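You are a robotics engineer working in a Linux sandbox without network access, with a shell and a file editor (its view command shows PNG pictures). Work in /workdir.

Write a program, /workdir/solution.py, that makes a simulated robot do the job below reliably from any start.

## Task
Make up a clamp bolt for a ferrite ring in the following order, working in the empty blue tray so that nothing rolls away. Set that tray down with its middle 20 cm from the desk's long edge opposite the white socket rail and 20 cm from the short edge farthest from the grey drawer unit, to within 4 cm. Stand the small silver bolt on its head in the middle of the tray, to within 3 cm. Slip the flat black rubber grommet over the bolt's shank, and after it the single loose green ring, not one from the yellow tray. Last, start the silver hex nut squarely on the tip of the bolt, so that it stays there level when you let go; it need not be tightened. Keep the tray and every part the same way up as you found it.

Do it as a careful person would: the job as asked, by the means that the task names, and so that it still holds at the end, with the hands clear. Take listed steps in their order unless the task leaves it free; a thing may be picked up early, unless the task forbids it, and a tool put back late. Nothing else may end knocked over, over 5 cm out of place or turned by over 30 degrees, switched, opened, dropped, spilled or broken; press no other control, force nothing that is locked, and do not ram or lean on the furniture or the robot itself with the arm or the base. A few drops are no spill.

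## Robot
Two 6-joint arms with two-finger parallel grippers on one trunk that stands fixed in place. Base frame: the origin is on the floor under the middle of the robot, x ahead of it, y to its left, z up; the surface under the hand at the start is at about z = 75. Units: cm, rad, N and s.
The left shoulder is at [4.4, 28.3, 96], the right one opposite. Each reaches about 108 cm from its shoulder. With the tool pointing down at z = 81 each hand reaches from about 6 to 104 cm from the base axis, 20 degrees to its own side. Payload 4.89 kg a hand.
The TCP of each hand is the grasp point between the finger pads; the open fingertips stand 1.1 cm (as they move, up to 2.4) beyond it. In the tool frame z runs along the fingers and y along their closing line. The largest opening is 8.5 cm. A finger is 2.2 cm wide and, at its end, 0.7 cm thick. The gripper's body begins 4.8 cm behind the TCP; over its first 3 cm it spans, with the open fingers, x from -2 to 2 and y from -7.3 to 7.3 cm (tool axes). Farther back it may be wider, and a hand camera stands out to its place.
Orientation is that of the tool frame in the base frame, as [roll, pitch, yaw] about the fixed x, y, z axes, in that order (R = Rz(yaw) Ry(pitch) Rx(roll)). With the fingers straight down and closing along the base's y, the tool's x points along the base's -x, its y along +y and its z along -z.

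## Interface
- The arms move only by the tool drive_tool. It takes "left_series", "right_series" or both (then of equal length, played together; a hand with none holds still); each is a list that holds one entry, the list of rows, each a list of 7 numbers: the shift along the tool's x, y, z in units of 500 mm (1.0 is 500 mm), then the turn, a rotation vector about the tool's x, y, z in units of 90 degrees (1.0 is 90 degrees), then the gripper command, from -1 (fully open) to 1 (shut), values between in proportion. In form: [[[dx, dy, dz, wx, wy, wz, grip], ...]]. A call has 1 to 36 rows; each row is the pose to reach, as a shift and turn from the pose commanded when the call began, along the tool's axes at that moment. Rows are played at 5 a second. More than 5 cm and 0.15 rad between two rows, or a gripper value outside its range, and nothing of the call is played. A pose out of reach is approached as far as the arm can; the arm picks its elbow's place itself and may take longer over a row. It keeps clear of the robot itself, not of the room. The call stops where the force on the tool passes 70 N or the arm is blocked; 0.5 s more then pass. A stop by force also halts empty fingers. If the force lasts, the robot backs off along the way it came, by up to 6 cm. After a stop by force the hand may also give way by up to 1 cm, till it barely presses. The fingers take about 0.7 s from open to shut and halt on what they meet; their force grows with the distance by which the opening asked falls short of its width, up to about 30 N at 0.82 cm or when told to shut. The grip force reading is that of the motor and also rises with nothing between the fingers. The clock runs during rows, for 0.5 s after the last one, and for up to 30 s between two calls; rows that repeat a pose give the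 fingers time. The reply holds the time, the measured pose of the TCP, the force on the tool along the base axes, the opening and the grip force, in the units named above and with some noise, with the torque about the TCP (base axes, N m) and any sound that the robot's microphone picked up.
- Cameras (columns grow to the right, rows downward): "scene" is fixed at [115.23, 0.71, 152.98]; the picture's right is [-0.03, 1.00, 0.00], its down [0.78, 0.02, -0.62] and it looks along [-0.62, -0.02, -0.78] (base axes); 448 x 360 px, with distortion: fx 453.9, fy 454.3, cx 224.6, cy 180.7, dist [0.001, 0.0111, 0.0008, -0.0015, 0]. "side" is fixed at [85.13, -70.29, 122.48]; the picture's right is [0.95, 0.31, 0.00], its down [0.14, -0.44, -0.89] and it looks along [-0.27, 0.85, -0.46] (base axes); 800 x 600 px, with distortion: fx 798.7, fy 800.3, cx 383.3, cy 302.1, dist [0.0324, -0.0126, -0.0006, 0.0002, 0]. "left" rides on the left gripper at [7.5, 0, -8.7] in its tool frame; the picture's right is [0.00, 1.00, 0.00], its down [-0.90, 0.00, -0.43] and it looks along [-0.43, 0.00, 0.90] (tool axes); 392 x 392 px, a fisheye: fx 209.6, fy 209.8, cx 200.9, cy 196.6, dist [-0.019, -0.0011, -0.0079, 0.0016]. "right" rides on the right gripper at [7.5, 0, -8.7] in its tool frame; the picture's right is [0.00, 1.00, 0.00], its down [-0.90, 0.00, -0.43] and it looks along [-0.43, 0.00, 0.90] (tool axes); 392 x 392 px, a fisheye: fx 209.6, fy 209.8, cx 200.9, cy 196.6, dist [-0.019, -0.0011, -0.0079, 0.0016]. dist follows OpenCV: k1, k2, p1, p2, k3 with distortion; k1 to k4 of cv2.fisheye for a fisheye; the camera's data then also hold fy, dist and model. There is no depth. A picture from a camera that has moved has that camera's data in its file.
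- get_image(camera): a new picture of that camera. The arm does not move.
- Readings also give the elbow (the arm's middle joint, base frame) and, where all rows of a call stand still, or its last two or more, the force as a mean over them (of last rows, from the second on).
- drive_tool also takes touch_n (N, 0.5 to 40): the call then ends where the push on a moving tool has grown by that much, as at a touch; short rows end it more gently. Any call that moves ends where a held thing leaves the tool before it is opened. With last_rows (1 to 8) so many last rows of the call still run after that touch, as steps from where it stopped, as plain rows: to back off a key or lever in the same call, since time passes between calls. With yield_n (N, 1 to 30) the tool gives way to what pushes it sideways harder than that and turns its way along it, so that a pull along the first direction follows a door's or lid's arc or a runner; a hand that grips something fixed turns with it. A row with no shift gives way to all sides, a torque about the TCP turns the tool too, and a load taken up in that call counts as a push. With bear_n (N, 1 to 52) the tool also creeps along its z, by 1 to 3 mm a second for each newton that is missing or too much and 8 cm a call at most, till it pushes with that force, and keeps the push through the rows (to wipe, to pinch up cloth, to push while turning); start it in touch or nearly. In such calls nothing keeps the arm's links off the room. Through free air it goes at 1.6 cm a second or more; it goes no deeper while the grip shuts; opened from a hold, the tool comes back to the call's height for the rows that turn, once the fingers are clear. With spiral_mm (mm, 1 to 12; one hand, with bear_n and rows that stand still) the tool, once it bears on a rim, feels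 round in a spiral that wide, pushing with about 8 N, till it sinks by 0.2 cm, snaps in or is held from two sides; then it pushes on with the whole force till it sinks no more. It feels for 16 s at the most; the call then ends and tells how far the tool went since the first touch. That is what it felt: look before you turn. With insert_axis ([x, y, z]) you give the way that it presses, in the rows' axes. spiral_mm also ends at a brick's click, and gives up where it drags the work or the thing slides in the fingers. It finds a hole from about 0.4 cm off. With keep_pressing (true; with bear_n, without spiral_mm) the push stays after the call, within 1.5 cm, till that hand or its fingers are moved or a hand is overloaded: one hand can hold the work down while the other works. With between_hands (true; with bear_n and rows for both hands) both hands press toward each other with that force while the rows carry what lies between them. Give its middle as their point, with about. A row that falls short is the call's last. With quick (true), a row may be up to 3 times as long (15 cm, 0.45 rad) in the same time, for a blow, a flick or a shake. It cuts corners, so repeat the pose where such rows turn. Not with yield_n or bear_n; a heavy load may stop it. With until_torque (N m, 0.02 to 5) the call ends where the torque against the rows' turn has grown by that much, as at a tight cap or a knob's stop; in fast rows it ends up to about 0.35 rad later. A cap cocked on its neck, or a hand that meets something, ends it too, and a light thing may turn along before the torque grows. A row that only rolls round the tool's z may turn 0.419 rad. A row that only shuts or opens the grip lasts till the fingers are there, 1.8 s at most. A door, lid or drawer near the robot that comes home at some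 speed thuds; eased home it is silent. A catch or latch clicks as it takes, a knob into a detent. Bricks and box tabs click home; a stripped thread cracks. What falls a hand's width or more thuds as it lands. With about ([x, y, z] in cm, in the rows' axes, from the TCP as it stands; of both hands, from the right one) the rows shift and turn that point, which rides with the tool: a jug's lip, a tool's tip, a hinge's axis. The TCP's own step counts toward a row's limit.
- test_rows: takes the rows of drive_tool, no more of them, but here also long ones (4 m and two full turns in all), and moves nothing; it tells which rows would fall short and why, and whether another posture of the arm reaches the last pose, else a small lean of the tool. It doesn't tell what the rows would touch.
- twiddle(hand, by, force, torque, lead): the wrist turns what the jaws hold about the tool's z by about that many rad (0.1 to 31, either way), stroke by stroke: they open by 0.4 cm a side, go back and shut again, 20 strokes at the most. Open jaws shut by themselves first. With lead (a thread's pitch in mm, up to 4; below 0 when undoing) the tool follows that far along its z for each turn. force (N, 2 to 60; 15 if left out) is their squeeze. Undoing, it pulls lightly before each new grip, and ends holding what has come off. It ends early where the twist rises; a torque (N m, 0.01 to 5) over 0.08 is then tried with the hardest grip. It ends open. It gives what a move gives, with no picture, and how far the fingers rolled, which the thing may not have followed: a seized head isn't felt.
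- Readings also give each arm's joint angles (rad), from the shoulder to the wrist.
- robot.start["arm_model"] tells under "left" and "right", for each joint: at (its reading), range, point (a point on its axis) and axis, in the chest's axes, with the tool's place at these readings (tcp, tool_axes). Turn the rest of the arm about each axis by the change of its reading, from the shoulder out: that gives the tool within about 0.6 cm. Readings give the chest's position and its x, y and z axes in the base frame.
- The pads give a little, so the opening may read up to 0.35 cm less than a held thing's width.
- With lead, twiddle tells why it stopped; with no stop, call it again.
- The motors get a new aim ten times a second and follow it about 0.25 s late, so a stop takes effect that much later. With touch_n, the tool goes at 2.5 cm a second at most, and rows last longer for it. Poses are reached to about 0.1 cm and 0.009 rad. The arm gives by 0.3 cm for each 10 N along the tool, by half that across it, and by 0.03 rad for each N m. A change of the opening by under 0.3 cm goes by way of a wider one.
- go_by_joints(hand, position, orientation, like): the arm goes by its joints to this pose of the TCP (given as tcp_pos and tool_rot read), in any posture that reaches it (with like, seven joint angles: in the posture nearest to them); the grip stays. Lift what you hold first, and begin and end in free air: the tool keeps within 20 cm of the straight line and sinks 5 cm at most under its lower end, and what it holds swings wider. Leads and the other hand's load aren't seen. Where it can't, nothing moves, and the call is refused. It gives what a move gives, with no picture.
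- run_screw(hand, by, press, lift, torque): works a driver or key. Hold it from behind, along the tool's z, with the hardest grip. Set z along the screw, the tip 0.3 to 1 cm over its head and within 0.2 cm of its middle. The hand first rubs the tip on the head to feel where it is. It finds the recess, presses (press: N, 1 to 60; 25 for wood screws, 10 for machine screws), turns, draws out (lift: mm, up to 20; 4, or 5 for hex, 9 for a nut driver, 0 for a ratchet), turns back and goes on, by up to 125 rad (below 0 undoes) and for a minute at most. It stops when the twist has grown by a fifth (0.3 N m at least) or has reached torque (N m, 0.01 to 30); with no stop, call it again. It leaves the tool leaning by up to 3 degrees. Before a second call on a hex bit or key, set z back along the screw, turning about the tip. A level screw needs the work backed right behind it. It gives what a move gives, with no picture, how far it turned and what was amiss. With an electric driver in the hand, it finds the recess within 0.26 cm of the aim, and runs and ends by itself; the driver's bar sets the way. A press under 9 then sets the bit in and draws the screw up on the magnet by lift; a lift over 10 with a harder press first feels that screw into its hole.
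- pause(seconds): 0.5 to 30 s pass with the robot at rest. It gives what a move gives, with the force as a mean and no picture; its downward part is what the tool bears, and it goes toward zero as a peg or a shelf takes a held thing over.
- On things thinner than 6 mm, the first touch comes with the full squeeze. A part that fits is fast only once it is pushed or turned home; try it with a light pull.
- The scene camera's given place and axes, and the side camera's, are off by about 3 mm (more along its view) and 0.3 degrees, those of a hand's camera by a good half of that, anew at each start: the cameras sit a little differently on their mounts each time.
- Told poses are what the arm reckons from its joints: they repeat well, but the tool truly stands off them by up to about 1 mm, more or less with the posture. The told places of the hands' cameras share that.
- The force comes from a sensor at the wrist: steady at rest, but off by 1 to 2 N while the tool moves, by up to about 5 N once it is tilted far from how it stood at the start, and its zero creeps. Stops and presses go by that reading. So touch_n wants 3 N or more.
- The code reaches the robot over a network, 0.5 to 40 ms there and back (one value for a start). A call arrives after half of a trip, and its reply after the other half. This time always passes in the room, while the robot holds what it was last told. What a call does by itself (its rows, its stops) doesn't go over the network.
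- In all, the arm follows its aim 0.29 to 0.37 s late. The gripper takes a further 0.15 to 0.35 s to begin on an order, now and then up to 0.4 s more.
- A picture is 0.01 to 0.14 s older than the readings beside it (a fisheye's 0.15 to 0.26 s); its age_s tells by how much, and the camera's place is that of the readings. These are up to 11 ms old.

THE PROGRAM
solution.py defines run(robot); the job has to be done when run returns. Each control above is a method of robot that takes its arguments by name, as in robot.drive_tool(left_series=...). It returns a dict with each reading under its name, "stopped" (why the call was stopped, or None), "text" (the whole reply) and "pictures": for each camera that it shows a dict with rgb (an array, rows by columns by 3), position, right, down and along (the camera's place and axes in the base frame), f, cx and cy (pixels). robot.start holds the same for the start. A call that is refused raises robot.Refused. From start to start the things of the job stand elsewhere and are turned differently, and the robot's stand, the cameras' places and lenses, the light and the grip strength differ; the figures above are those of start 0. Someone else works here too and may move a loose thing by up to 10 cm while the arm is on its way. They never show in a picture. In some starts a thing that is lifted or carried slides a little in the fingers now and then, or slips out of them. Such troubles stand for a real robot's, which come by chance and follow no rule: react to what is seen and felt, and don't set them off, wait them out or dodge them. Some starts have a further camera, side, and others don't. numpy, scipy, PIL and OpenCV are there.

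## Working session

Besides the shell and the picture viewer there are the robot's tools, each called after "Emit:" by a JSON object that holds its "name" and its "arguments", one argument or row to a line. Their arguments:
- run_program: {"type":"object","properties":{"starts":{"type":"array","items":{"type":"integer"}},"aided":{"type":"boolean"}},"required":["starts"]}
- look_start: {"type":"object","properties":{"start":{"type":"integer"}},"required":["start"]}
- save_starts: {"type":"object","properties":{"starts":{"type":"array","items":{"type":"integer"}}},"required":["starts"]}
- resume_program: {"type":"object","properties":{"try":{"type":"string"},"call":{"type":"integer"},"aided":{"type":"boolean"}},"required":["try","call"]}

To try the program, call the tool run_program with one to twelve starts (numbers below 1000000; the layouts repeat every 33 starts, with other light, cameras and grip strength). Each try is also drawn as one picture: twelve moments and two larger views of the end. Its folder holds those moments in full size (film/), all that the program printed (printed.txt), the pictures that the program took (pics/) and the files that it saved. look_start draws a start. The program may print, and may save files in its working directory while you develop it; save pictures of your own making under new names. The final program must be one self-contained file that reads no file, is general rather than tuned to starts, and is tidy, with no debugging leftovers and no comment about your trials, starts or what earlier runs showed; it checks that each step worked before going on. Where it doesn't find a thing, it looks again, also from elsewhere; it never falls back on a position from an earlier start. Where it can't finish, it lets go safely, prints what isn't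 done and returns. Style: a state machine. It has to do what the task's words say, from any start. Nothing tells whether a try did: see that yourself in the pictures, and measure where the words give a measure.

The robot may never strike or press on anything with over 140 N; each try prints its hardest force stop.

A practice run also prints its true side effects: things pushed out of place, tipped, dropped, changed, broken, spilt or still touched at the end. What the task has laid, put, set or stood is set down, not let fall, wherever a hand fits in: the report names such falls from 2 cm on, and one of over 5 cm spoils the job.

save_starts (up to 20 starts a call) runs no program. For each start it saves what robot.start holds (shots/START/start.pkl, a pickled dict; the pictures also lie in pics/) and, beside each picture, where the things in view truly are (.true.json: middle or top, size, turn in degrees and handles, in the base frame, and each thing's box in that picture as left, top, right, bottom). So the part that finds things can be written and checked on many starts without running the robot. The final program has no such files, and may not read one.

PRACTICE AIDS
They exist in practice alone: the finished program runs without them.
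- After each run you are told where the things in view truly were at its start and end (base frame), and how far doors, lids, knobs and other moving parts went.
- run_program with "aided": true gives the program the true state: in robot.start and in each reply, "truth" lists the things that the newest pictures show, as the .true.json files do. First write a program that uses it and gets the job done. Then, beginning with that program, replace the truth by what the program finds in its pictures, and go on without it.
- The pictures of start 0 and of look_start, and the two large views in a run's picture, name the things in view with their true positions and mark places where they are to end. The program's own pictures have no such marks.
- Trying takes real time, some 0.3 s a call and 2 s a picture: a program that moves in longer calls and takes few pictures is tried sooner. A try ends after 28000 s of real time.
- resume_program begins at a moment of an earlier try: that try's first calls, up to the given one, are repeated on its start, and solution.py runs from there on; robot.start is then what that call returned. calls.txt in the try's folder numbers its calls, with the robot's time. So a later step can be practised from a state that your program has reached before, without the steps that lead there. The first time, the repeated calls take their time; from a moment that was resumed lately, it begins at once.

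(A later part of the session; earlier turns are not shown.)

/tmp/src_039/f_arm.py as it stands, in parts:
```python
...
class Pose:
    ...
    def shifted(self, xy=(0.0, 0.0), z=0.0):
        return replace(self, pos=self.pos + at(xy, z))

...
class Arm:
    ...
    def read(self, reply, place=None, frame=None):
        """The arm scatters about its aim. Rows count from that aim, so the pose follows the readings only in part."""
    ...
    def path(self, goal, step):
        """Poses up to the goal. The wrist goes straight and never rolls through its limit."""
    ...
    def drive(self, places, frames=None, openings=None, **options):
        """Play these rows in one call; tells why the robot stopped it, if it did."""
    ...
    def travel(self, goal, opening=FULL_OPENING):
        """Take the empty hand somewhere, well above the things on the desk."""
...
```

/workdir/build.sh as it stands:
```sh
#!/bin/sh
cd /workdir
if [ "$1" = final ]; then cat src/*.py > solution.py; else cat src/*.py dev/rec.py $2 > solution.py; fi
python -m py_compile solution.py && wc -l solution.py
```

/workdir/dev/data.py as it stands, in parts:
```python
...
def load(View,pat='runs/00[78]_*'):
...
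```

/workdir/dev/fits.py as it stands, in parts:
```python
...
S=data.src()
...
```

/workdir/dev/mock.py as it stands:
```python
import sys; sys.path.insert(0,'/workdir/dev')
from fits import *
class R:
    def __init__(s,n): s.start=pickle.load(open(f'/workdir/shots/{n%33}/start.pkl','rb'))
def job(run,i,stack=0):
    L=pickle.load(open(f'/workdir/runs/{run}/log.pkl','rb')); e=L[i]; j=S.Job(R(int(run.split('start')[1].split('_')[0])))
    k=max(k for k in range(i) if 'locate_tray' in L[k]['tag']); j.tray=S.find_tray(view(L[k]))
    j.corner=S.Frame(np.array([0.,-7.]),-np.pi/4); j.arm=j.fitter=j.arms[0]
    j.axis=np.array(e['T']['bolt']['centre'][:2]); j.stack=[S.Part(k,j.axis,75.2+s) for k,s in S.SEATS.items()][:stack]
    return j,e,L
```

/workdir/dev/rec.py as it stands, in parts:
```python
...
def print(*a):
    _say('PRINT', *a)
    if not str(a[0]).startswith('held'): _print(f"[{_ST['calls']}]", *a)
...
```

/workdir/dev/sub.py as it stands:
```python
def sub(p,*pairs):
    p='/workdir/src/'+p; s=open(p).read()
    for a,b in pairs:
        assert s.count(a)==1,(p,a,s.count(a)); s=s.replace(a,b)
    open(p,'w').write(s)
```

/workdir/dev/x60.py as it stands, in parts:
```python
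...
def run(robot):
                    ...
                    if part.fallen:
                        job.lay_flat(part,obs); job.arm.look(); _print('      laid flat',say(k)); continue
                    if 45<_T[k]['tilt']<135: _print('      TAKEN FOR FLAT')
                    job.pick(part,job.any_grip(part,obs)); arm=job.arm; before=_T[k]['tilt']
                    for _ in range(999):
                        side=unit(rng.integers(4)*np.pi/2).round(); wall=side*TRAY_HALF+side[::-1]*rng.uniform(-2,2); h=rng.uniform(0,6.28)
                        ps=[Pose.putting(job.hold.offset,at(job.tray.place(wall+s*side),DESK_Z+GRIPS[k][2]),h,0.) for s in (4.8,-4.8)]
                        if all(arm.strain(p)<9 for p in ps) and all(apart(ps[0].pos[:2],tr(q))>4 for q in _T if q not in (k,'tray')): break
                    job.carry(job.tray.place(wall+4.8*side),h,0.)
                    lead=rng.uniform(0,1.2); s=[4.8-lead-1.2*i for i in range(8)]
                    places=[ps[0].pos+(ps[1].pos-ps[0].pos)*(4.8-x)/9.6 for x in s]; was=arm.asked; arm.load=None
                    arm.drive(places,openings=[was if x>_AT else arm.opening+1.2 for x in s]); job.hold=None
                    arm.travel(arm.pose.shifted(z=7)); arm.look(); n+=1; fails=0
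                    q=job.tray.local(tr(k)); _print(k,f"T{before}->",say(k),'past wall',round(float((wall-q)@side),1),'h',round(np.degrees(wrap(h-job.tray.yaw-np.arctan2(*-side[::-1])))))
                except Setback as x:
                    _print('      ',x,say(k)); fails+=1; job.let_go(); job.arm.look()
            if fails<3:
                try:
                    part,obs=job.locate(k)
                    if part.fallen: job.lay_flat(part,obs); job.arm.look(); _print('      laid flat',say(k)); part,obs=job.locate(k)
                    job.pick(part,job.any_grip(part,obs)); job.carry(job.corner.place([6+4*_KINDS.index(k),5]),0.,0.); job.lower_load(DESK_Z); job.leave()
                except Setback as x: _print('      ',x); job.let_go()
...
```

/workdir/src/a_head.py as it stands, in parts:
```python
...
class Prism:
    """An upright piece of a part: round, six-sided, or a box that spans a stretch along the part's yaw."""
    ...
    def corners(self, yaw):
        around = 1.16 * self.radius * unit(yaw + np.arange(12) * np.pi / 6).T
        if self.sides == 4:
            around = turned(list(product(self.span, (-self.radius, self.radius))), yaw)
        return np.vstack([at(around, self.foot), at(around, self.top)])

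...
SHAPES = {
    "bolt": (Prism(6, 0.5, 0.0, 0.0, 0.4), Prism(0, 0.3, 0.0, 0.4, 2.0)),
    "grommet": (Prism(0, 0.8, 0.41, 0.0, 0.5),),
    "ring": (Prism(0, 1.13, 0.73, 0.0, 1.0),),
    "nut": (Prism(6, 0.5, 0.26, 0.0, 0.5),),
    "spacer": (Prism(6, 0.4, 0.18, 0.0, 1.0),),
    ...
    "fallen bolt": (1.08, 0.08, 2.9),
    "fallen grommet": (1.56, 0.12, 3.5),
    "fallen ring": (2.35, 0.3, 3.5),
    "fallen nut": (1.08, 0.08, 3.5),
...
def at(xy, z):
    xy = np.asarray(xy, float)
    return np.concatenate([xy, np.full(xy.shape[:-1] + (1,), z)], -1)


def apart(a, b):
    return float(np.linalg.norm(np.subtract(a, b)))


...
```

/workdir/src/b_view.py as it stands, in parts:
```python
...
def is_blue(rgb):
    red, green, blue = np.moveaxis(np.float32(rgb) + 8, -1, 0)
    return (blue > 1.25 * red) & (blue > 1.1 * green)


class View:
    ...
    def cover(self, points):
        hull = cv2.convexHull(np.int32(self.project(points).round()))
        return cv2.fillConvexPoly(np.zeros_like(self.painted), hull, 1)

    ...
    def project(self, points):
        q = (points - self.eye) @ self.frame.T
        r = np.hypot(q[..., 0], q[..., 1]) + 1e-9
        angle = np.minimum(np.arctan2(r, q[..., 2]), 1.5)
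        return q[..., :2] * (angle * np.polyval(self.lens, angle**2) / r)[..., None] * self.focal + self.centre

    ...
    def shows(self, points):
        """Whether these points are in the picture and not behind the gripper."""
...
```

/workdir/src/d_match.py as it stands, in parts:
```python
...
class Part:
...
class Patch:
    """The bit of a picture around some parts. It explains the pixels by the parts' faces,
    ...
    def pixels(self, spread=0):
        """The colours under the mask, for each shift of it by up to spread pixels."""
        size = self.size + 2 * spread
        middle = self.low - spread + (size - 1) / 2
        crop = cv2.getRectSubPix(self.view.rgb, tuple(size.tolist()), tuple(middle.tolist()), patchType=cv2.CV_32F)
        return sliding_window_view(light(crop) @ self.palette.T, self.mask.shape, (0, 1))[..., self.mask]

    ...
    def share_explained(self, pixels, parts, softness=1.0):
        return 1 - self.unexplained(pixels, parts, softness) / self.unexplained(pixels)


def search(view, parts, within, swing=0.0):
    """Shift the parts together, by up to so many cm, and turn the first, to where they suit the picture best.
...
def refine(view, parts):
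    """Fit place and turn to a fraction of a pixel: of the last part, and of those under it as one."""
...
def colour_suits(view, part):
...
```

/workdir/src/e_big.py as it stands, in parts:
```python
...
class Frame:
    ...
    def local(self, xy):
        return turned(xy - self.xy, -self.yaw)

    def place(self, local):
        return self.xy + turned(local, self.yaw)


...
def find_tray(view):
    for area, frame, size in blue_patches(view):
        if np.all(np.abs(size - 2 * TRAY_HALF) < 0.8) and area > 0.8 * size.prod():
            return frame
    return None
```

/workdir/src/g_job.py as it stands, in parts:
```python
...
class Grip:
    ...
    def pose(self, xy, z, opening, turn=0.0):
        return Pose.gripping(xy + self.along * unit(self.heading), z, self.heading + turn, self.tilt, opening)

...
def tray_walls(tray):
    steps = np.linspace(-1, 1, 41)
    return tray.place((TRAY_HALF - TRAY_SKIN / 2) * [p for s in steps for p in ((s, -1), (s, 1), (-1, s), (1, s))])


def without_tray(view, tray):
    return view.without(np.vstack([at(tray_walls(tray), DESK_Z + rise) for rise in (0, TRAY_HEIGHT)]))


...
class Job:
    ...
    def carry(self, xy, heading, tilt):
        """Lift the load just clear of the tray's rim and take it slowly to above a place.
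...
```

View /tmp/v.png

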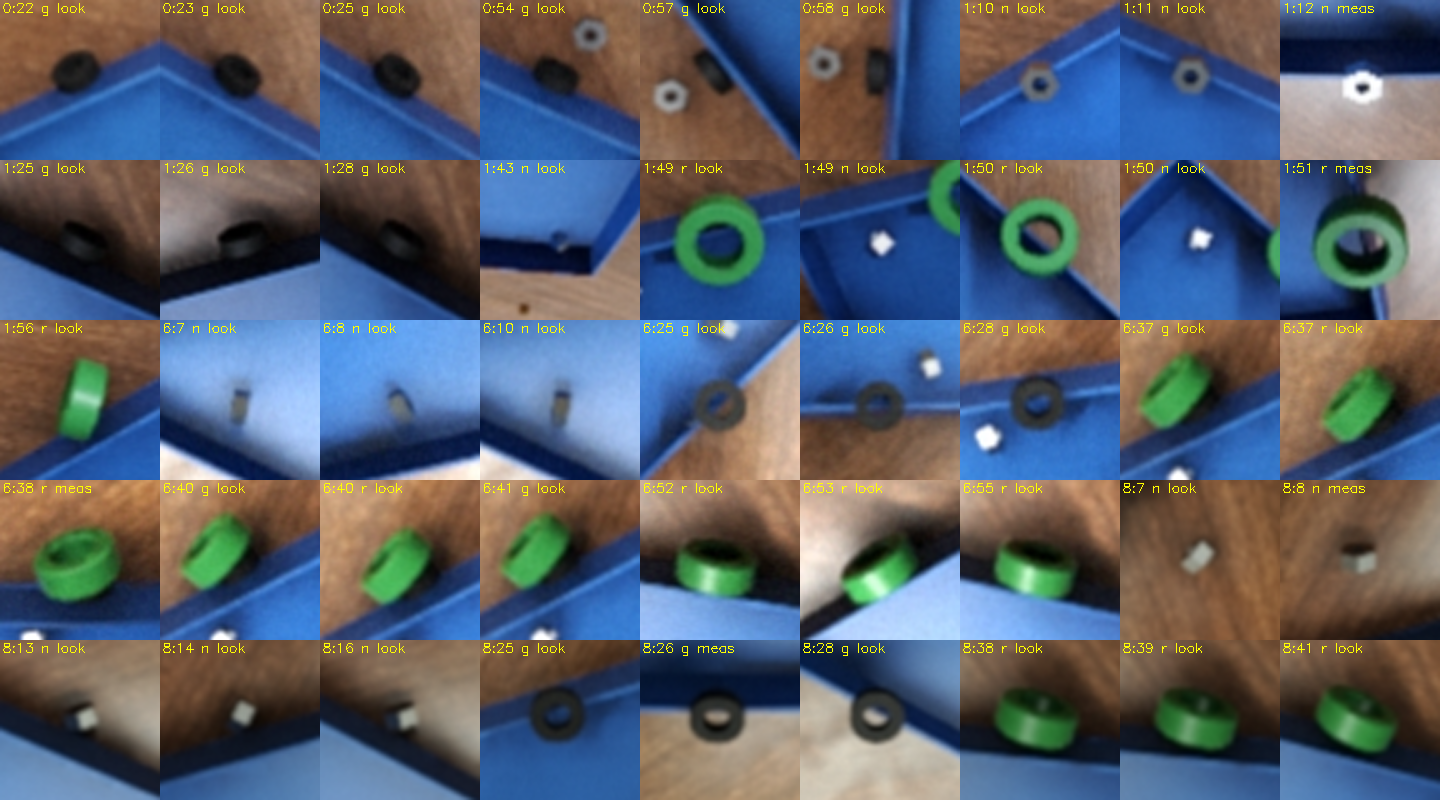

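```bash
cd /workdir; export OMP_NUM_THREADS=1 OPENBLAS_NUM_THREADS=1; cat > /tmp/e9.py <<'EOF'
import sys,glob; sys.path.insert(0,'/workdir/dev')
from mock import *
import cv2
from copy import copy
rng=np.random.default_rng(0); r0=R(0); ims=[]
def without2(self,points,spared):
    view=copy(self); view.painted=cv2.dilate(self.cover(points),np.ones((5,5),np.uint8))
    view.painted&=1-(self.cover(spared)&~S.is_blue(self.rgb))
    sur=cv2.medianBlur(cv2.inpaint(self.rgb,view.painted,3,cv2.INPAINT_TELEA),61)
    view.rgb=np.where(view.painted[...,None],sur,self.rgb); return view
for run in ('029_start0','029_start6','029_start12','030_start6','030_start12','031_start0','031_start6','031_start12','041_start0','042_start1','042_start6','042_start8'):
    L=pickle.load(open(f'/workdir/runs/{run}/log.pkl','rb')); seen={}
    for i,e in enumerate(L):
        if not ('look_closely' in e['tag'] or 'measure' in e['tag']): continue
        v=view(e)
        try: kk=max(k for k in range(i) if 'locate_tray' in L[k]['tag'] and 'inspect' in L[k]['tag'])
        except ValueError: continue
        tray=None
        for k in ('grommet','ring','nut'):
            t=e['T'].get(k)
            if not t or t['centre'][2]>77: continue
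            c=np.array(t['centre'])
            if not v.shows(c[None])[0] or not any(f[0]['kind'].endswith(k) for f in e['fits']) and 'measure' in e['tag']: continue
            if np.linalg.norm(v.project(c)-[200,200])>90: continue
            tray=tray or S.find_tray(view(L[kk]))
            if not tray: continue
            b=(abs(tray.local(c[:2]))-S.TRAY_HALF).max()
            if not 0<b<2: continue
            key=(k,round(c[0]),round(c[1])); seen[key]=seen.get(key,0)+1
            if seen[key]>3: continue
            seed=c[:2]+rng.normal(size=2)*.2; o=[]
            pts=np.vstack([S.at(S.tray_walls(tray),75+r) for r in (0,2.2)]); r=S.SHAPES[k][0].radius
            u1=S.without_tray(v,tray); u2=without2(v,pts,S.Prism(0,r+.3,0,0,2*r).corners(0)+S.at(seed,75))
            for u in (u1,u2):
                for kind in (k,'fallen '+k):
                    p,=S.search(u,[S.Part(kind,seed,75.)],1.0); ok=S.colour_suits(u,p); p,=S.refine(u,[p]); w=S.Patch(u,[p],10)
                    o.append(f"{float(w.share_explained(w.pixels()[0,0],[p])):.2f}{' ' if ok else 'x'}{S.apart(p.xy,c[:2]):.1f}"+(f"@{np.degrees(p.yaw-tray.yaw)%180:3.0f} |" if p.fallen else ''))
            print(run[:3],run[9:].ljust(2),f'{i:2d}',k[0],f"{t['tilt']:3d}",e['tag'].split('/')[-1][:4],f'{b:.1f}',*o,flush=True)
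EOF
python /tmp/e9.py
```

```text
029 0  26 g   0 look 0.8 0.79 0.1 0.53x0.6@ 49 | 0.68 0.1 0.49x0.7@ 26 |
029 0  27 g   0 meas 0.8 0.72 0.0 0.46 1.0@ 28 | 0.69 0.0 0.44x0.8@ 19 |
029 0  80 g 180 look 1.7 0.73 0.1 0.51x0.5@ 43 | 0.67 0.1 0.44x1.2@ 11 |
029 0  81 g 180 meas 1.7 0.78 0.0 0.53x0.8@ 35 | 0.73 0.0 0.51 1.0@ 26 |
029 6  57 r   0 look 1.4 0.82 0.1 0.54 0.2@ 81 | 0.77 0.1 0.63 0.5@ 71 |
029 6  58 r   0 meas 1.4 0.86 0.1 0.56 0.7@151 | 0.85 0.1 0.55 0.7@149 |
029 12 51 n 180 look 0.5 0.83 0.1 0.86 0.1@117 | 0.81 0.1 0.81 0.2@107 |
029 12 52 n 180 meas 0.5 0.87 0.1 0.84 0.1@146 | 0.84 0.1 0.82 0.2@ 80 |
029 12 80 n 180 look 0.5 0.62 0.0 0.61 0.2@ 67 | 0.62 0.0 0.53 0.2@ 80 |
030 6  26 r   0 look 1.3 0.92 0.1 0.66x0.3@174 | 0.91 0.1 0.57 0.4@120 |
030 6  27 r   0 meas 1.3 0.87 0.3 0.71x0.3@ 13 | 0.86 0.3 0.62x0.3@169 |
030 12 47 n 180 look 1.4 0.82 0.2 0.51 0.6@115 | 0.82 0.2 0.51 0.6@115 |
030 12 50 n 180 look 1.4 0.96 0.1 0.87 0.2@154 | 0.96 0.1 0.87 0.2@156 |
030 12 51 n 180 meas 1.4 0.92 0.1 0.81 0.1@140 | 0.92 0.1 0.81 0.1@140 |
041 0   7 g   0 look 2.0 0.76 0.3 0.38x0.9@ 47 | 0.76 0.3 0.38x0.9@ 48 |
041 0   8 g   0 meas 2.0 0.73 0.3 0.43 1.3@ 48 | 0.73 0.3 0.43 1.3@ 46 |
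041 0  10 g   0 look 1.7 0.59 0.3 0.39x1.0@ 90 | 0.59 0.3 0.39x1.0@ 90 |
041 0  11 g   0 meas 1.7 0.70 0.2 0.44x1.0@124 | 0.70 0.2 0.44x1.0@124 |
041 0  13 g   0 look 1.7 0.74 0.3 0.42x0.4@116 | 0.72 0.3 0.40x0.4@116 |
041 0  14 g   0 meas 1.7 0.64 0.3 0.47x0.9@161 | 0.64 0.3 0.47x0.9@161 |
041 0  16 g   0 look 1.3 0.74 0.3 0.51x0.5@138 | 0.71 0.3 0.49x0.6@139 |
041 0  17 g   0 meas 1.3 0.65 0.2 0.48x0.8@156 | 0.65 0.2 0.48x0.8@155 |
041 0  19 g   0 look 1.9 0.72 0.3 0.39x0.3@149 | 0.71 0.3 0.39x0.2@146 |
041 0  22 g  74 look 0.6 0.73x0.1 0.32x1.7@ 89 | 0.73x0.2 0.33x1.7@ 89 |
041 0  23 g  74 look 0.6 0.66x0.3 0.77 0.3@ 88 | 0.58x0.3 0.67 0.5@ 73 |
041 0  25 g  74 look 0.6 0.65x0.2 0.67 0.3@ 59 | 0.76x0.2 0.70 0.3@ 78 |
041 0  36 n 180 look 0.7 0.91 0.3 0.77 0.6@ 95 | 0.90 0.3 0.79 0.5@108 |
041 0  37 n 180 meas 0.7 0.90 0.3 0.74 0.6@133 | 0.90 0.3 0.82 0.5@ 74 |
041 0  39 n 180 look 0.3 0.21 0.3 0.54 0.5@109 | 0.51 0.3 0.54 0.6@ 99 |
041 0  40 n 180 look 0.3 0.49 0.3 0.55 0.5@110 | 0.51 0.3 0.55 0.4@128 |
041 0  42 n 180 look 0.3 0.92 0.3 0.90 0.5@ 95 | 0.88 0.3 0.82 0.5@ 91 |
041 0  48 n 180 look 1.6 0.87 0.2 0.76 0.4@ 78 | 0.87 0.2 0.76 0.4@ 77 |
041 0  49 n 180 meas 1.6 0.88 0.3 0.77 0.4@117 | 0.87 0.3 0.77 0.4@118 |
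041 0  54 g  90 look 0.8 0.39x0.3 0.56x1.4@175 | 0.38 0.3 0.56x1.4@175 |
041 0  57 g  90 look 0.9 0.52x1.6 0.48x0.6@ 90 | 0.52x1.6 0.48x0.6@ 90 |
041 0  58 g  90 look 0.9 0.24x0.2 0.50x0.6@ 91 | 0.24x0.2 0.50x0.6@ 91 |
041 0  69 r 180 look 1.6 0.85 0.3 0.56 0.2@ 12 | 0.86 0.3 0.50 0.3@ 15 |
041 0  70 r 180 meas 1.6 0.82 0.4 0.73 0.6@165 | 0.85 0.4 0.40 0.4@ 21 |
041 0  75 r   0 look 1.6 0.84 0.3 0.55 0.3@ 15 | 0.86 0.4 0.48 0.4@ 13 |
041 0  76 r   0 meas 1.6 0.83 0.4 0.53 0.3@164 | 0.86 0.4 0.42 0.3@166 |
041 0  81 r 180 look 1.2 0.86 0.4 0.69x0.2@100 | 0.86 0.4 0.62 0.4@ 86 |
041 0  82 r 180 meas 1.2 0.85 0.5 0.65x0.4@105 | 0.85 0.5 0.63x0.3@104 |
042 1   7 n   0 look 0.6 0.92 0.1 0.88 0.3@ 99 | 0.92 0.1 0.88 0.3@124 |
042 1   8 n   0 meas 0.6 0.94 0.1 0.86 0.3@104 | 0.93 0.1 0.85 0.2@ 66 |
042 1  25 g  90 look 0.6 0.29x0.7 0.23x1.3@ 65 | 0.49 0.6 0.49x0.2@ 90 |
042 1  26 g  90 look 0.6 0.43x0.7 0.59x0.1@ 89 | 0.53 0.6 0.41 0.4@106 |
042 1  28 g  90 look 0.6 0.32x0.6 0.18x1.4@ 85 | 0.42 0.4 0.51x0.1@ 91 |
042 1  43 g 180 look 1.7 0.69x1.3 0.67x1.0@129 | 0.69x1.3 0.68x0.5@111 |
042 1  56 r  90 look 1.3 0.53x0.5 0.92 0.1@135 | 0.48x0.5 0.89 0.1@133 |
042 6  19 g 180 look 1.8 0.73 0.3 0.47x0.2@151 | 0.72 0.3 0.47x0.2@153 |
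042 6  20 g 180 meas 1.8 0.63 0.3 0.43x0.9@153 | 0.61 0.3 0.47x1.0@144 |
042 6  37 g  90 look 0.8 0.48x1.2 0.38x0.2@ 25 | 0.52x1.2 0.63x0.4@ 20 |
042 6  37 r  90 look 1.7 0.53 1.0 0.88 0.2@ 21 | 0.50 1.2 0.88 0.1@ 20 |
042 6  38 r  90 meas 1.7 0.48 0.2 0.71 0.1@ 13 | 0.60 0.5 0.74 0.1@ 12 |
042 6  40 g  90 look 0.8 0.45x0.6 0.53x0.3@ 14 | 0.39x0.6 0.63x0.4@ 19 |
042 6  40 r  90 look 1.7 0.51 1.3 0.90 0.2@ 21 | 0.49 1.3 0.90 0.2@ 19 |
042 6  41 g  90 look 0.8 0.51x1.1 0.57x0.2@ 22 | 0.50x1.2 0.59 0.4@ 18 |
042 6  52 r  90 look 0.4 0.13x0.5 0.27x1.3@ 91 | 0.41 0.2 0.70 0.3@ 93 |
042 6  53 r  90 look 0.4 0.24x1.8 0.41x0.2@ 91 | 0.41 1.5 0.70 0.3@ 95 |
042 6  55 r  90 look 0.4 0.15x1.7 0.40x1.4@ 54 | 0.45x1.3 0.68 0.3@ 93 |
042 8  13 n  90 look 0.8 0.80 0.3 0.87 0.1@ 48 | 0.79 0.3 0.82 0.3@128 |
042 8  14 n  90 look 0.8 0.89 0.3 0.94 0.1@ 44 | 0.89 0.3 0.93 0.1@ 46 |
042 8  16 n  90 look 0.8 0.74 0.3 0.83 0.2@ 54 | 0.76 0.3 0.83 0.2@ 50 |
042 8  38 g  90 look 0.3 0.20x1.9 0.28 1.7@ 12 | 0.15x1.7 0.28 1.7@ 11 |
042 8  38 r  90 look 0.7 0.14x1.6 0.58 0.8@179 | 0.58 0.2 0.83 0.0@ 83 |
042 8  39 g  90 look 0.3 0.23x1.9 0.24x1.3@164 | 0.14x1.4 0.32 1.7@  2 |
042 8  39 r  90 look 0.7 0.14x1.5 0.60 0.3@ 88 | 0.58 0.2 0.83 0.1@ 84 |
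042 8  41 r  90 look 0.7 0.10x1.4 0.55 1.0@170 | 0.51 0.3 0.87 0.0@ 83 |
042 8  42 g  90 look 0.3 0.09x1.9 0.35x2.0@ 73 | 0.22x0.9 0.54x0.6@  0 |
```

```bash
cd /workdir; python - <<'EOF'
import sys; sys.path.insert(0,'dev')
from sub import sub
sub('a_head.py',('"fallen grommet": (1.56,','"fallen grommet": (1.58,'),('"fallen ring": (2.35,','"fallen ring": (2.42,'))
EOF
sed -i "s/_SEED=1; _N=7; _KINDS=.*/_SEED=2; _N=7; _KINDS=['grommet','nut','ring']; _AT=-0.8/; s/lead=rng.uniform(0,1.2); s=\[4.8-lead-1.2\*i for i in range(8)\]/lead=rng.uniform(.35,.95); s=[4.8-lead-1.2*i for i in range(8)]/; s/fails<3/fails<4/g" dev/x60.py; grep -n "lead=" dev/x60.py; grep -h "past wall" runs/04[12]_*/printed.txt | wc -l
```

```text
29:                    lead=rng.uniform(.35,.95); s=[4.8-lead-1.2*i for i in range(8)]
38
```

```bash
cd /workdir; python - <<'EOF'
s=open('dev/x60.py').read()
a=s.index("                    job.carry(job.tray.place(wall+4.8*side),h,0.)"); b=s.index("                    arm.travel(arm.pose.shifted(z=7))")
s=s[:a]+'''                    x=-rng.uniform(.25,SHAPES[k][0].radius+.1); job.carry(job.tray.place(wall+x*side),h,0.)
                    arm.asked=arm.opening+1.6; arm.load=None; arm.drive([arm.pose.pos]*6); job.hold=None
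'''+s[b:]
s=s.replace("'h',round(","'x',round(x,2),'h',round(")
open('dev/x61.py','w').write(s)
EOF
sed -i "s/_N=7/_N=5/" dev/x61.py; ./build.sh dev dev/x61.py
```

```text
1588 solution.py
```

Emit:
{"name": "run_program", "arguments": {
  "starts": [2,3,9],
  "aided": true
}}

```text
start 2: the program ran to its end; ended at 867 s after 359 calls; force stops 0; side effects: nut tipped; picture: runs/043_start2/film.png
truly, at the start (base frame, cm): blue board tray middle [86.8, 20.9, 76.1], turned 128.0 degrees; desk top top [123.7, 17.7, 75.0], turned -135.0 degrees; M6 bolt middle [61.1, -18.9, 76.0], turned 39.0 degrees; blue board tray top [86.8, 20.9, 75.2], turned 128.0 degrees; rubber grommet middle [86.0, -9.9, 75.2], turned 64.0 degrees; green ferrite ring middle [62.7, -31.6, 75.5], turned 21.0 degrees; M6 nut middle [85.7, -32.8, 75.2], turned -95.0 degrees; green plug middle [87.1, -38.9, 75.3], turned -98.0 degrees; gate transformer board middle [87.4, -47.9, 76.4], turned 40.0 degrees
truly, at the end (base frame, cm): blue board tray middle [66.8, -10.4, 76.1], turned 147.0 degrees; desk top top [123.7, 17.7, 75.0], turned -135.0 degrees; M6 bolt middle [61.1, -18.9, 76.0], turned 39.0 degrees; blue board tray top [66.8, -10.4, 75.2], turned 147.0 degrees; rubber grommet middle [59.5, -8.0, 77.5], turned 97.0 degrees; green ferrite ring middle [73.7, -13.5, 77.7], turned 74.0 degrees; M6 nut middle [61.8, -8.2, 75.7], turned -33.0 degrees; brass spacer middle [86.0, -14.4, 75.5], turned -135.0 degrees; green plug middle [87.1, -38.9, 75.3], turned -98.0 degrees; supply lead plug middle [101.5, -0.4, 75.3], turned -135.0 degrees; driver board middle [94.4, -38.5, 76.0], turned 47.0 degrees; driver dust cap middle [91.8, -40.8, 75.8], turned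 -43.0 degrees; driver power lead middle [103.5, -26.8, 75.2]; number 4 gate lead middle [103.5, -27.0, 75.2]; transformer wire middle [89.2, -43.1, 75.3]; 4A gate lead plug middle [98.6, -35.3, 75.3], turned -155.0 degrees
truly, parts that move: bench supply voltage knob turns from 0 (shut) to 270 (open) degrees: 0 at the start, 0 to 0 on the way, 0 at the end; bench supply current limit knob turns from 0 (shut) to 270 (open) degrees: 135 at the start, 135 to 135 on the way, 135 at the end; kit tester function knob turns from 0 (shut) to 270 (open) degrees: 0 at the start, 0 to 0 on the way, 0 at the end
grommet T1-> [-6.6  1.2] z75.5 T0 past wall 0.9 x -0.82 h 167
grommet T0-> [7.2 1.9] z77.5 T0 past wall 0.3 x -0.27 h 75
       no hand can get at it [7.2 1.9] z77.5 T0
       the grommet is nowhere to be seen [7.2 1.9] z77.5 T0
       the grommet is nowhere to be seen [7.2 1.9] z77.5 T0
       the fingers did not get down beside the fallen grommet [7.2 1.9] z77.5 T0
nut T1-> [ 5.9 -1. ] z75.5 T180 past wall 1.6 x -0.41 h 109
nut T180-> [ 3.2 -3.1] z75.7 T90 past wall 4.3 x -0.4 h -17
      laid flat [-3.3  0.1] z75.5 T180
nut T180-> [6.2 1.9] z75.5 T0 past wall 1.3 x -0.45 h 125
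nut T0-> [ 0.1 -1.7] z75.5 T0 past wall 3.8 x -0.36 h 25
nut T0-> [5.6 0.8] z75.7 T90 past wall 1.9 x -0.39 h 104
       the fingers closed on 0.48 cm, not on the nut
       the ring is no longer where it was [-13.2  14.8] z75.5 T0
ring T0-> [-3.6  0.8] z75.7 T180 past wall 3.9 x -0.38 h 127
ring T180-> [-4.9  0.7] z75.7 T0 past wall 2.6 x -0.7 h 179
ring T0-> [-7.3  0.7] z77.7 T0 past wall 0.2 x -0.3 h 86
       the ring is no longer where it was [-7.3  0.7] z77.7 T0
       the ring is no longer where it was [-7.3  0.7] z77.7 T0
       the fingers closed on 2.00 cm, not on the ring [-7.4  0.7] z77.7 T1
      laid flat [-2.7  0.3] z75.7 T0
ring T0-> [-7.2 -1.2] z77.7 T0 past wall 0.3 x -0.33 h 107
       the ring is no longer where it was [-7.2 -1.2] z77.7 T0
       the ring is no longer where it was [-7.2 -1.2] z77.7 T0
       the ring is no longer where it was [-7.2 -1.2] z77.7 T0
       the ring is nowhere to be seen [-7.2 -1.2] z77.7 T0

start 3: the program ran to its end; ended at 625 s after 266 calls; force stops 0; side effects: ferrite ring tipped; picture: runs/043_start3/film.png
truly, at the start (base frame, cm): blue board tray middle [73.8, 25.6, 76.1], turned -147.0 degrees; desk top top [113.1, 21.2, 75.0], turned -135.0 degrees; M6 bolt middle [80.5, 17.7, 76.0], turned 76.0 degrees; blue board tray top [73.8, 25.6, 75.2], turned -147.0 degrees; rubber grommet middle [76.7, -6.4, 75.2], turned 35.0 degrees; green ferrite ring middle [83.0, -26.7, 75.5], turned 134.0 degrees; M6 nut middle [72.4, -5.7, 75.2], turned 28.0 degrees; green plug middle [76.5, -35.4, 75.3], turned -98.0 degrees; transformer wire middle [78.5, -39.5, 75.3]; transformer wire middle [78.8, -39.5, 75.3]; driver board middle [83.8, -35.0, 76.0], turned 47.0 degrees; gate transformer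 board middle [76.8, -44.4, 76.4], turned 40.0 degrees; 4A gate lead plug middle [88.0, -31.8, 75.3], turned -155.0 degrees; 3A gate lead plug middle [89.3, -32.3, 75.3], turned -178.0 degrees; power bridge board middle [88.3, -40.6, 77.8], turned 45.0 degrees; 2A gate lead plug middle [90.9, -31.1, 75.3], turned 7.0 degrees
truly, at the end (base frame, cm): blue board tray middle [56.7, -7.2, 76.1], turned -177.0 degrees; M6 bolt middle [80.5, 17.7, 76.0], turned 76.0 degrees; blue board tray top [56.7, -7.2, 75.2], turned -177.0 degrees; rubber grommet middle [56.3, -14.2, 75.2], turned 74.0 degrees; green ferrite ring middle [41.8, -13.4, 75.5], turned 14.0 degrees; M6 nut middle [39.0, -10.5, 75.2], turned 60.0 degrees; green plug middle [76.5, -35.4, 75.3], turned -98.0 degrees
truly, parts that move: pulse rate knob turns from 0 (shut) to 270 (open) degrees: 0 at the start, 0 to 0 on the way, 0 at the end
grommet T1-> [ 0.7 -5.3] z77.5 T0 past wall 0.2 x -0.57 h 159
       the grommet is no longer where it was [ 0.7 -5.3] z77.5 T0
       the fallen grommet is no longer where it was [ 0.7 -5.3] z77.5 T0
       the fallen grommet is no longer where it was [ 0.7 -5.3] z77.5 T0
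       the fallen grommet is no longer where it was [ 0.7 -5.3] z77.5 T0
nut T1-> [-4.4 -0.4] z75.5 T0 past wall 3.1 x -0.42 h -53
nut T0-> [-0.5 -1.8] z75.5 T0 past wall 3.7 x -0.33 h 148
nut T1-> [7. 1.] z75.5 T0 past wall 0.5 x -0.54 h -38
nut T0-> [-1. -4.] z75.5 T180 past wall 1.5 x -0.34 h -113
nut T180-> [ 3.2 -0.6] z75.5 T0 past wall 4.3 x -0.58 h -179
ring T0-> [ 4.1 -1.1] z75.7 T180 past wall 3.4 x -0.9 h 39
ring T180-> [3.4 1.6] z75.7 T0 past wall 4.1 x -0.87 h -169
ring T0-> [ 4.1 -1.3] z75.7 T180 past wall 3.4 x -1.13 h -76
ring T180-> [3.5 1.6] z75.7 T0 past wall 4.0 x -0.95 h 173
ring T0-> [-4.7  0.8] z75.7 T180 past wall 2.8 x -1.19 h 54

start 9: the program ran to its end; ended at 520 s after 221 calls; force stops 0; side effects: ferrite ring tipped; nut tipped; picture: runs/043_start9/film.png
truly, at the start (base frame, cm): blue board tray middle [65.1, 2.9, 76.1], turned -176.0 degrees; desk top top [113.1, 21.2, 75.0], turned -135.0 degrees; M6 bolt middle [72.9, -17.2, 76.0], turned -139.0 degrees; blue board tray top [65.1, 2.9, 75.2], turned -176.0 degrees; rubber grommet middle [92.8, -12.2, 75.2], turned -36.0 degrees; green ferrite ring middle [92.2, -18.1, 75.5], turned -119.0 degrees; M6 nut middle [61.4, -24.0, 75.2], turned 86.0 degrees; gate transformer board middle [76.8, -44.4, 76.4], turned 40.0 degrees; green plug middle [76.5, -35.4, 75.3], turned -98.0 degrees; transformer wire middle [78.5, -39.5, 75.3]; transformer wire middle [78.8, -39.5, 75.3]; red pulse box middle [82.5, -49.2, 76.1], turned 45.0 degrees; driver board middle [83.8, -35.0, 76.0], turned 47.0 degrees; overcurrent sense lead middle [82.8, -52.6, 75.5]; feedback sense lead middle [82.7, -53.0, 75.5]; power bridge board middle [88.3, -40.6, 77.8], turned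 45.0 degrees
truly, at the end (base frame, cm): 
grommet T1-> [5.8 1.2] z75.5 T180 past wall 1.7 x -0.4 h -15
grommet T179-> [ 0.1 -3.6] z75.5 T0 past wall 1.9 x -0.58 h -21
       the load slipped out of the fingers [-0.2  1.2] z75.5 T0
grommet T0-> [-0.4 -3. ] z75.5 T180 past wall 2.5 x -0.68 h 40
grommet T180-> [0.3 3.5] z75.5 T0 past wall 2.0 x -0.69 h 27
grommet T1-> [-5.1 -0.3] z75.5 T180 past wall 2.4 x -0.83 h 53
nut T0-> [  3.7 -17. ] z75.2 T0 past wall 11.2 x -0.53 h -18
       the nut is nowhere to be seen [  3.7 -17. ] z75.2 T0
       the nut is nowhere to be seen [  3.7 -17. ] z75.2 T0
       the nut is nowhere to be seen [  3.7 -17. ] z75.2 T0
       the nut is nowhere to be seen [  3.7 -17. ] z75.2 T0
ring T0-> [ 34.8 -12.9] z75.5 T0 past wall 42.3 x -0.98 h 48
       the ring is nowhere to be seen [ 34.8 -12.9] z75.5 T0
       the ring is nowhere to be seen [ 34.8 -12.9] z75.5 T0
       the ring is nowhere to be seen [ 34.8 -12.9] z75.5 T0
       the ring is nowhere to be seen [ 34.8 -12.9] z75.5 T0
```

```bash
cd /workdir; cp -r src /tmp/src_onedge
diff -u /tmp/src_039 src -r | grep -v "^ " | cut -c1-170
```

```text
diff -u -r /tmp/src_039/a_head.py src/a_head.py
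--- /tmp/src_039/a_head.py	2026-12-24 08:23:56.675229517 +0000
+++ src/a_head.py	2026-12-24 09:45:04.042693247 +0000
@@ -29,7 +29,7 @@
-RAISING_TILTS = -0.95, 0.5  # of the hand, as it takes up a fallen bolt and as it stands it on its head
+TILT_LIMITS = -0.95, 0.5  # how far a hand can lean with its fingertips on the ground
@@ -49,6 +49,12 @@
+    def on_edge(self):
+        """Its shape when it stands on its edge, as a pile of boxes."""
+        r = self.radius * (1.08 if self.sides else 1.0)
+        return tuple(Prism(4, self.top / 2, 0.0, self.radius * foot, self.radius * top, (-r * half, r * half))
+                     for foot, top, half in ((0.1, 0.5, 0.65), (0.5, 1.5, 0.98), (1.5, 1.95, 0.65)))
+
@@ -68,8 +74,10 @@
-COLOURS = {"bolt": "silver", "grommet": "black", "ring": "green", "nut": "silver", "fallen bolt": "silver"}
-LEAST_MATCH = {"bolt": 0.63, "grommet": 0.45, "ring": 0.45, "nut": 0.63, "spacer": 0.45, "fallen bolt": 0.7}
+SHAPES.update({f"fallen {kind}": SHAPES[kind][0].on_edge() for kind in ("grommet", "ring", "nut")})
+COLOURS = {"bolt": "silver", "grommet": "black", "ring": "green", "nut": "silver"}
+LEAST_MATCH = {"bolt": 0.63, "grommet": 0.45, "ring": 0.45, "nut": 0.63, "spacer": 0.45,
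+               "fallen bolt": 0.7, "fallen grommet": 0.65, "fallen ring": 0.65, "fallen nut": 0.8}
@@ -78,6 +86,9 @@
+    "fallen grommet": (1.58, 0.12, 3.5),
+    "fallen ring": (2.42, 0.3, 3.5),
+    "fallen nut": (1.08, 0.08, 3.5),
diff -u -r /tmp/src_039/b_view.py src/b_view.py
--- /tmp/src_039/b_view.py	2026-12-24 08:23:56.675241677 +0000
+++ src/b_view.py	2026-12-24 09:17:48.442458406 +0000
@@ -2,6 +2,15 @@
+def blur(image, sigma):
+    return cv2.GaussianBlur(np.asarray(image, np.float32), (0, 0), sigma)
+
+
+def is_blue(rgb):
+    red, green, blue = np.moveaxis(np.float32(rgb) + 8, -1, 0)
+    return (blue > 1.25 * red) & (blue > 1.1 * green)
+
+
@@ -36,6 +45,13 @@
+    def evenly_blue(self):
+        """This view without the tray's edges and shadows."""
+        view = copy(self)
+        share = np.clip(2 * blur(is_blue(self.rgb), 0.8) - 1, 0, 1)[..., None]
+        view.rgb = np.uint8(share * [70, 110, 180] + (1 - share) * self.rgb)
+        return view
+
diff -u -r /tmp/src_039/c_spots.py src/c_spots.py
--- /tmp/src_039/c_spots.py	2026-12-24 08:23:56.675274947 +0000
+++ src/c_spots.py	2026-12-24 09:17:48.442657806 +0000
@@ -1,7 +1,3 @@
-def blur(image, sigma):
-    return cv2.GaussianBlur(np.asarray(image, np.float32), (0, 0), sigma)
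-
-
diff -u -r /tmp/src_039/d_match.py src/d_match.py
--- /tmp/src_039/d_match.py	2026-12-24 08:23:56.675187897 +0000
+++ src/d_match.py	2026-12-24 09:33:17.693501547 +0000
@@ -3,10 +3,18 @@
-    yaw: float = 0.0  # where a corner of its hexagon points, or the tip of a fallen bolt
+    yaw: float = 0.0  # where a corner of its hexagon points, or the length of a fallen part
+    def name(self):
+        return self.kind.split()[-1]
+
+    @property
+    def fallen(self):
+        return self.kind != self.name
+
+    @property
@@ -18,6 +26,8 @@
+        if parts[0].kind in ("fallen grommet", "fallen ring"):  # dark and narrow, like the tray's wall
+            view = view.evenly_blue()
@@ -97,21 +107,25 @@
-def search(view, parts, within):
-    """Shift the parts together, by up to so many cm, and turn the first, to where they suit the picture best."""
+def search(view, parts, within, swing=0.0):
+    """Shift the parts together, by up to so many cm, and turn the first, to where they suit the picture best.
+    It turns about the point that lies swing behind its middle."""
-    trials = [[replace(lead, yaw=yaw), *parts[1:]] for yaw in yaws]
+    trials = [[replace(lead, xy=lead.xy + swing * (unit(yaw) - unit(lead.yaw)), yaw=yaw), *parts[1:]] for yaw in yaws]
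-    weights = detail**0.3 if sides == 4 else 1.0  # or else a long part is matched to one end of itself
+    weights = detail**0.6 if sides == 4 else 1.0  # or else a long part is matched to one end of itself
-    return [replace(p, xy=p.xy + shift, match=float(scores[k, dv, du])) for p in trials[k]]
+    found = [replace(p, xy=p.xy + shift, match=float(scores[k, dv, du])) for p in trials[k]]
+    if lead.kind == "fallen bolt" and not swing:  # a glaring head suits any yaw, so the shank is sought all around it
+        return search(view, found, 0.4, 0.8)
+    return found
@@ -149,16 +163,16 @@
-    if part.kind == "ring":
+    if part.name == "ring":
-    if part.kind == "grommet" and part.z > DESK_Z:
+    if part.name == "grommet" and part.z > DESK_Z:
-    if part.kind == "grommet":
+    if part.name == "grommet":
-    if part.kind == "spacer":
+    if part.name == "spacer":
-    if part.kind == "fallen bolt":  # it mirrors what is around it
+    if part.fallen:  # it mirrors what is around it
@@ -172,7 +186,7 @@
-    best = max(fits, key=lambda p: p.match, default=None)
+    best = max(fits, key=lambda p: p.match - 0.04 * p.fallen, default=None)
diff -u -r /tmp/src_039/e_big.py src/e_big.py
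--- /tmp/src_039/e_big.py	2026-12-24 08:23:56.675253637 +0000
+++ src/e_big.py	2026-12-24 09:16:00.636423657 +0000
@@ -41,8 +41,7 @@
-        red, green, b = np.moveaxis(np.float32(rgb) + 8, -1, 0)
-        mask = np.uint8(shown & (b > 1.25 * red) & (b > 1.1 * green))
+        mask = np.uint8(shown & is_blue(rgb))
diff -u -r /tmp/src_039/g_job.py src/g_job.py
--- /tmp/src_039/g_job.py	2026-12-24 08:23:56.675286757 +0000
+++ src/g_job.py	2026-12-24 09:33:17.693765758 +0000
@@ -47,6 +47,8 @@
+    if part.fallen:
+        return [(part.yaw + np.pi / 2, width)]
@@ -69,6 +71,10 @@
+    @property
+    def name(self):
+        return self.kind.split()[-1]
+
@@ -151,6 +157,9 @@
+    def may_have_fallen(self, kind, xy):
+        return any(apart(xy, place) < 15 for place in self.mishaps) or kind == "bolt" and self.in_tray(xy)
+
@@ -233,45 +242,45 @@
-    def leads(self, kinds, least):
+    def leads(self, kind, least):
-        tried = [self.whereabouts[kind] for kind in kinds if kind in self.whereabouts]
+        tried = [self.whereabouts[kind]] if kind in self.whereabouts else []
-            spots = [s for s in self.spots if s.colour in (COLOURS[kinds[0]], None) and self.within_reach(s.xy)
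+            spots = [s for s in self.spots if s.colour in (COLOURS[kind], None) and self.within_reach(s.xy)
-                      * 0.7 ** sum(apart(s.xy, xy) < 1.5 for xy in self.dead_ends[kinds[0]]) for s in spots]
+                      * 0.7 ** sum(apart(s.xy, xy) < 1.5 for xy in self.dead_ends[kind]) for s in spots]
-    def locate(self, *kinds):
-        """A loose part of one of these kinds and the obstacles around it, from a close look."""
+    def locate(self, kind):
+        """The loose part of this kind, upright or fallen, and the obstacles around it, from a close look."""
-            for xy in self.leads(kinds, least):
+            for xy in self.leads(kind, least):
-                upset = z == TRAY_FLOOR or any(apart(seed, place) < 15 for place in self.mishaps)
-                rivals = ["spacer", *list(SEATS)[len(self.stack):]] if z == DESK_Z else []
-                likely = {*(kinds if upset else kinds[:1]), *rivals}
-                part = identify(self.uncluttered(view, z, Part(kinds[0], seed, z)), seed, z, likely)
-                if part and part.kind in kinds and all(apart(part.xy, fitted.xy) > 0.7 for fitted in self.stack):
-                    self.whereabouts[part.kind] = part.xy
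+                likely = ["spacer", *list(SEATS)[len(self.stack):]] if z == DESK_Z else [kind]
+                if self.may_have_fallen(kind, seed):
+                    likely.append(f"fallen {kind}")
+                part = identify(self.uncluttered(view, z, Part(kind, seed, z)), seed, z, likely)
+                if part and part.name == kind and all(apart(part.xy, fitted.xy) > 0.7 for fitted in self.stack):
+                    self.whereabouts[kind] = part.xy
-                self.dead_ends[kinds[0]].append(xy)
+                self.dead_ends[kind].append(xy)
-        raise Setback(f"the {kinds[0]} is nowhere to be seen")
+        raise Setback(f"the {kind} is nowhere to be seen")
@@ -296,7 +305,8 @@
-        if found.match < (0.4 if colour_suits(view, found) else 0.7):
+        turned_away = part.fallen and abs(wrap(found.yaw - part.yaw, np.pi)) > 0.5
+        if turned_away or found.match < (0.4 if colour_suits(view, found) else 0.7):
@@ -329,8 +339,9 @@
-        if part.kind != "fallen bolt" and self.in_tray(part.xy, -2.0) and not self.in_tray(part.xy, 2.0):
-            ways += [(self.tray.yaw + k * np.pi / 2, GRIPS[part.kind][0]) for k in range(4)]  # along a wall
+        if self.in_tray(part.xy, -2.0) and not self.in_tray(part.xy, 2.0):  # the fingers may have to follow a wall
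+            square = self.tray.yaw + np.arange(4) * np.pi / 2
+            ways += {(s, width) for s, (heading, width) in product(square, ways) if abs(wrap(s - heading)) < 0.55}
@@ -348,7 +359,7 @@
-        grips = (Grip(arm, bolt.yaw, GRIPS["bolt"][0], RAISING_TILTS[0], 0.3) for arm in self.arms)
+        grips = (Grip(arm, bolt.yaw, GRIPS["bolt"][0], TILT_LIMITS[0], 0.3) for arm in self.arms)
@@ -371,7 +382,7 @@
-                self.whereabouts.pop(part.kind, None)
+                self.whereabouts.pop(part.name, None)
@@ -380,11 +391,19 @@
-        """Lift the load just clear of the tray's rim and take it slowly to above a place."""
+        """Lift the load just clear of the tray's rim and take it slowly to above a place.
+        It enters the tray squarely and far from the corners, where it could not be got at if it fell."""
-        self.whereabouts[hold.kind] = xy
+        self.whereabouts[hold.name] = xy
+        if self.tray and not self.in_tray(arm.tcp[:2], 0.0):
+            start, end = self.tray.local(arm.tcp[:2]), self.tray.local(xy)
+            beyond = np.abs(start) - TRAY_HALF
+            gate = np.where(beyond == beyond.max(), np.sign(start) * (TRAY_HALF + 2.5), end)
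+            outside = pose.shifted(self.tray.place(gate) - xy)
+            if arm.strain(outside) < LAST_RESORT:
+                arm.move(outside, 1.2)
@@ -410,7 +429,7 @@
-                yield cost, arm, [pose, pose.shifted(z=HOVER)], (xy, heading)
+                yield cost + 0.1 * apart(xy, arm.tcp[:2]), arm, [pose, pose.shifted(z=HOVER)], (xy, heading)
@@ -419,6 +438,15 @@
+    def lay_flat(self, part, obstacles):
+        """Lay down a part that has tipped off the tray's rim onto its edge, and so has its top away from that wall.
+        It is let go leaning over to the side that the hand heads for."""
+        wall = min(tray_walls(self.tray), key=lambda point: apart(point, part.xy))
+        if turned(wall - part.xy, -part.yaw)[1] < 0:
+            part = replace(part, yaw=part.yaw + np.pi)
+        self.pick(part, self.any_grip(part, obstacles))
+        self.put_in_tray(ASIDE, tilt=TILT_LIMITS[0])
+
@@ -489,14 +517,14 @@
-        bolt, obstacles = self.locate("bolt", "fallen bolt")
-        raising = bolt.kind == "fallen bolt" and self.raising_grip(bolt)
+        bolt, obstacles = self.locate("bolt")
+        raising = bolt.fallen and self.raising_grip(bolt)
-        if bolt.kind == "bolt":
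+        if not bolt.fallen:
-            self.put_in_tray(MIDDLE, tilt=RAISING_TILTS[1])
+            self.put_in_tray(MIDDLE, tilt=TILT_LIMITS[1])
@@ -506,6 +534,9 @@
+        if part.fallen:
+            self.lay_flat(part, obstacles)
+            return State.INSPECT
@@ -569,7 +600,7 @@
-            self.whereabouts[hold.kind] = arm.tcp[:2]
+            self.whereabouts[hold.name] = arm.tcp[:2]
```

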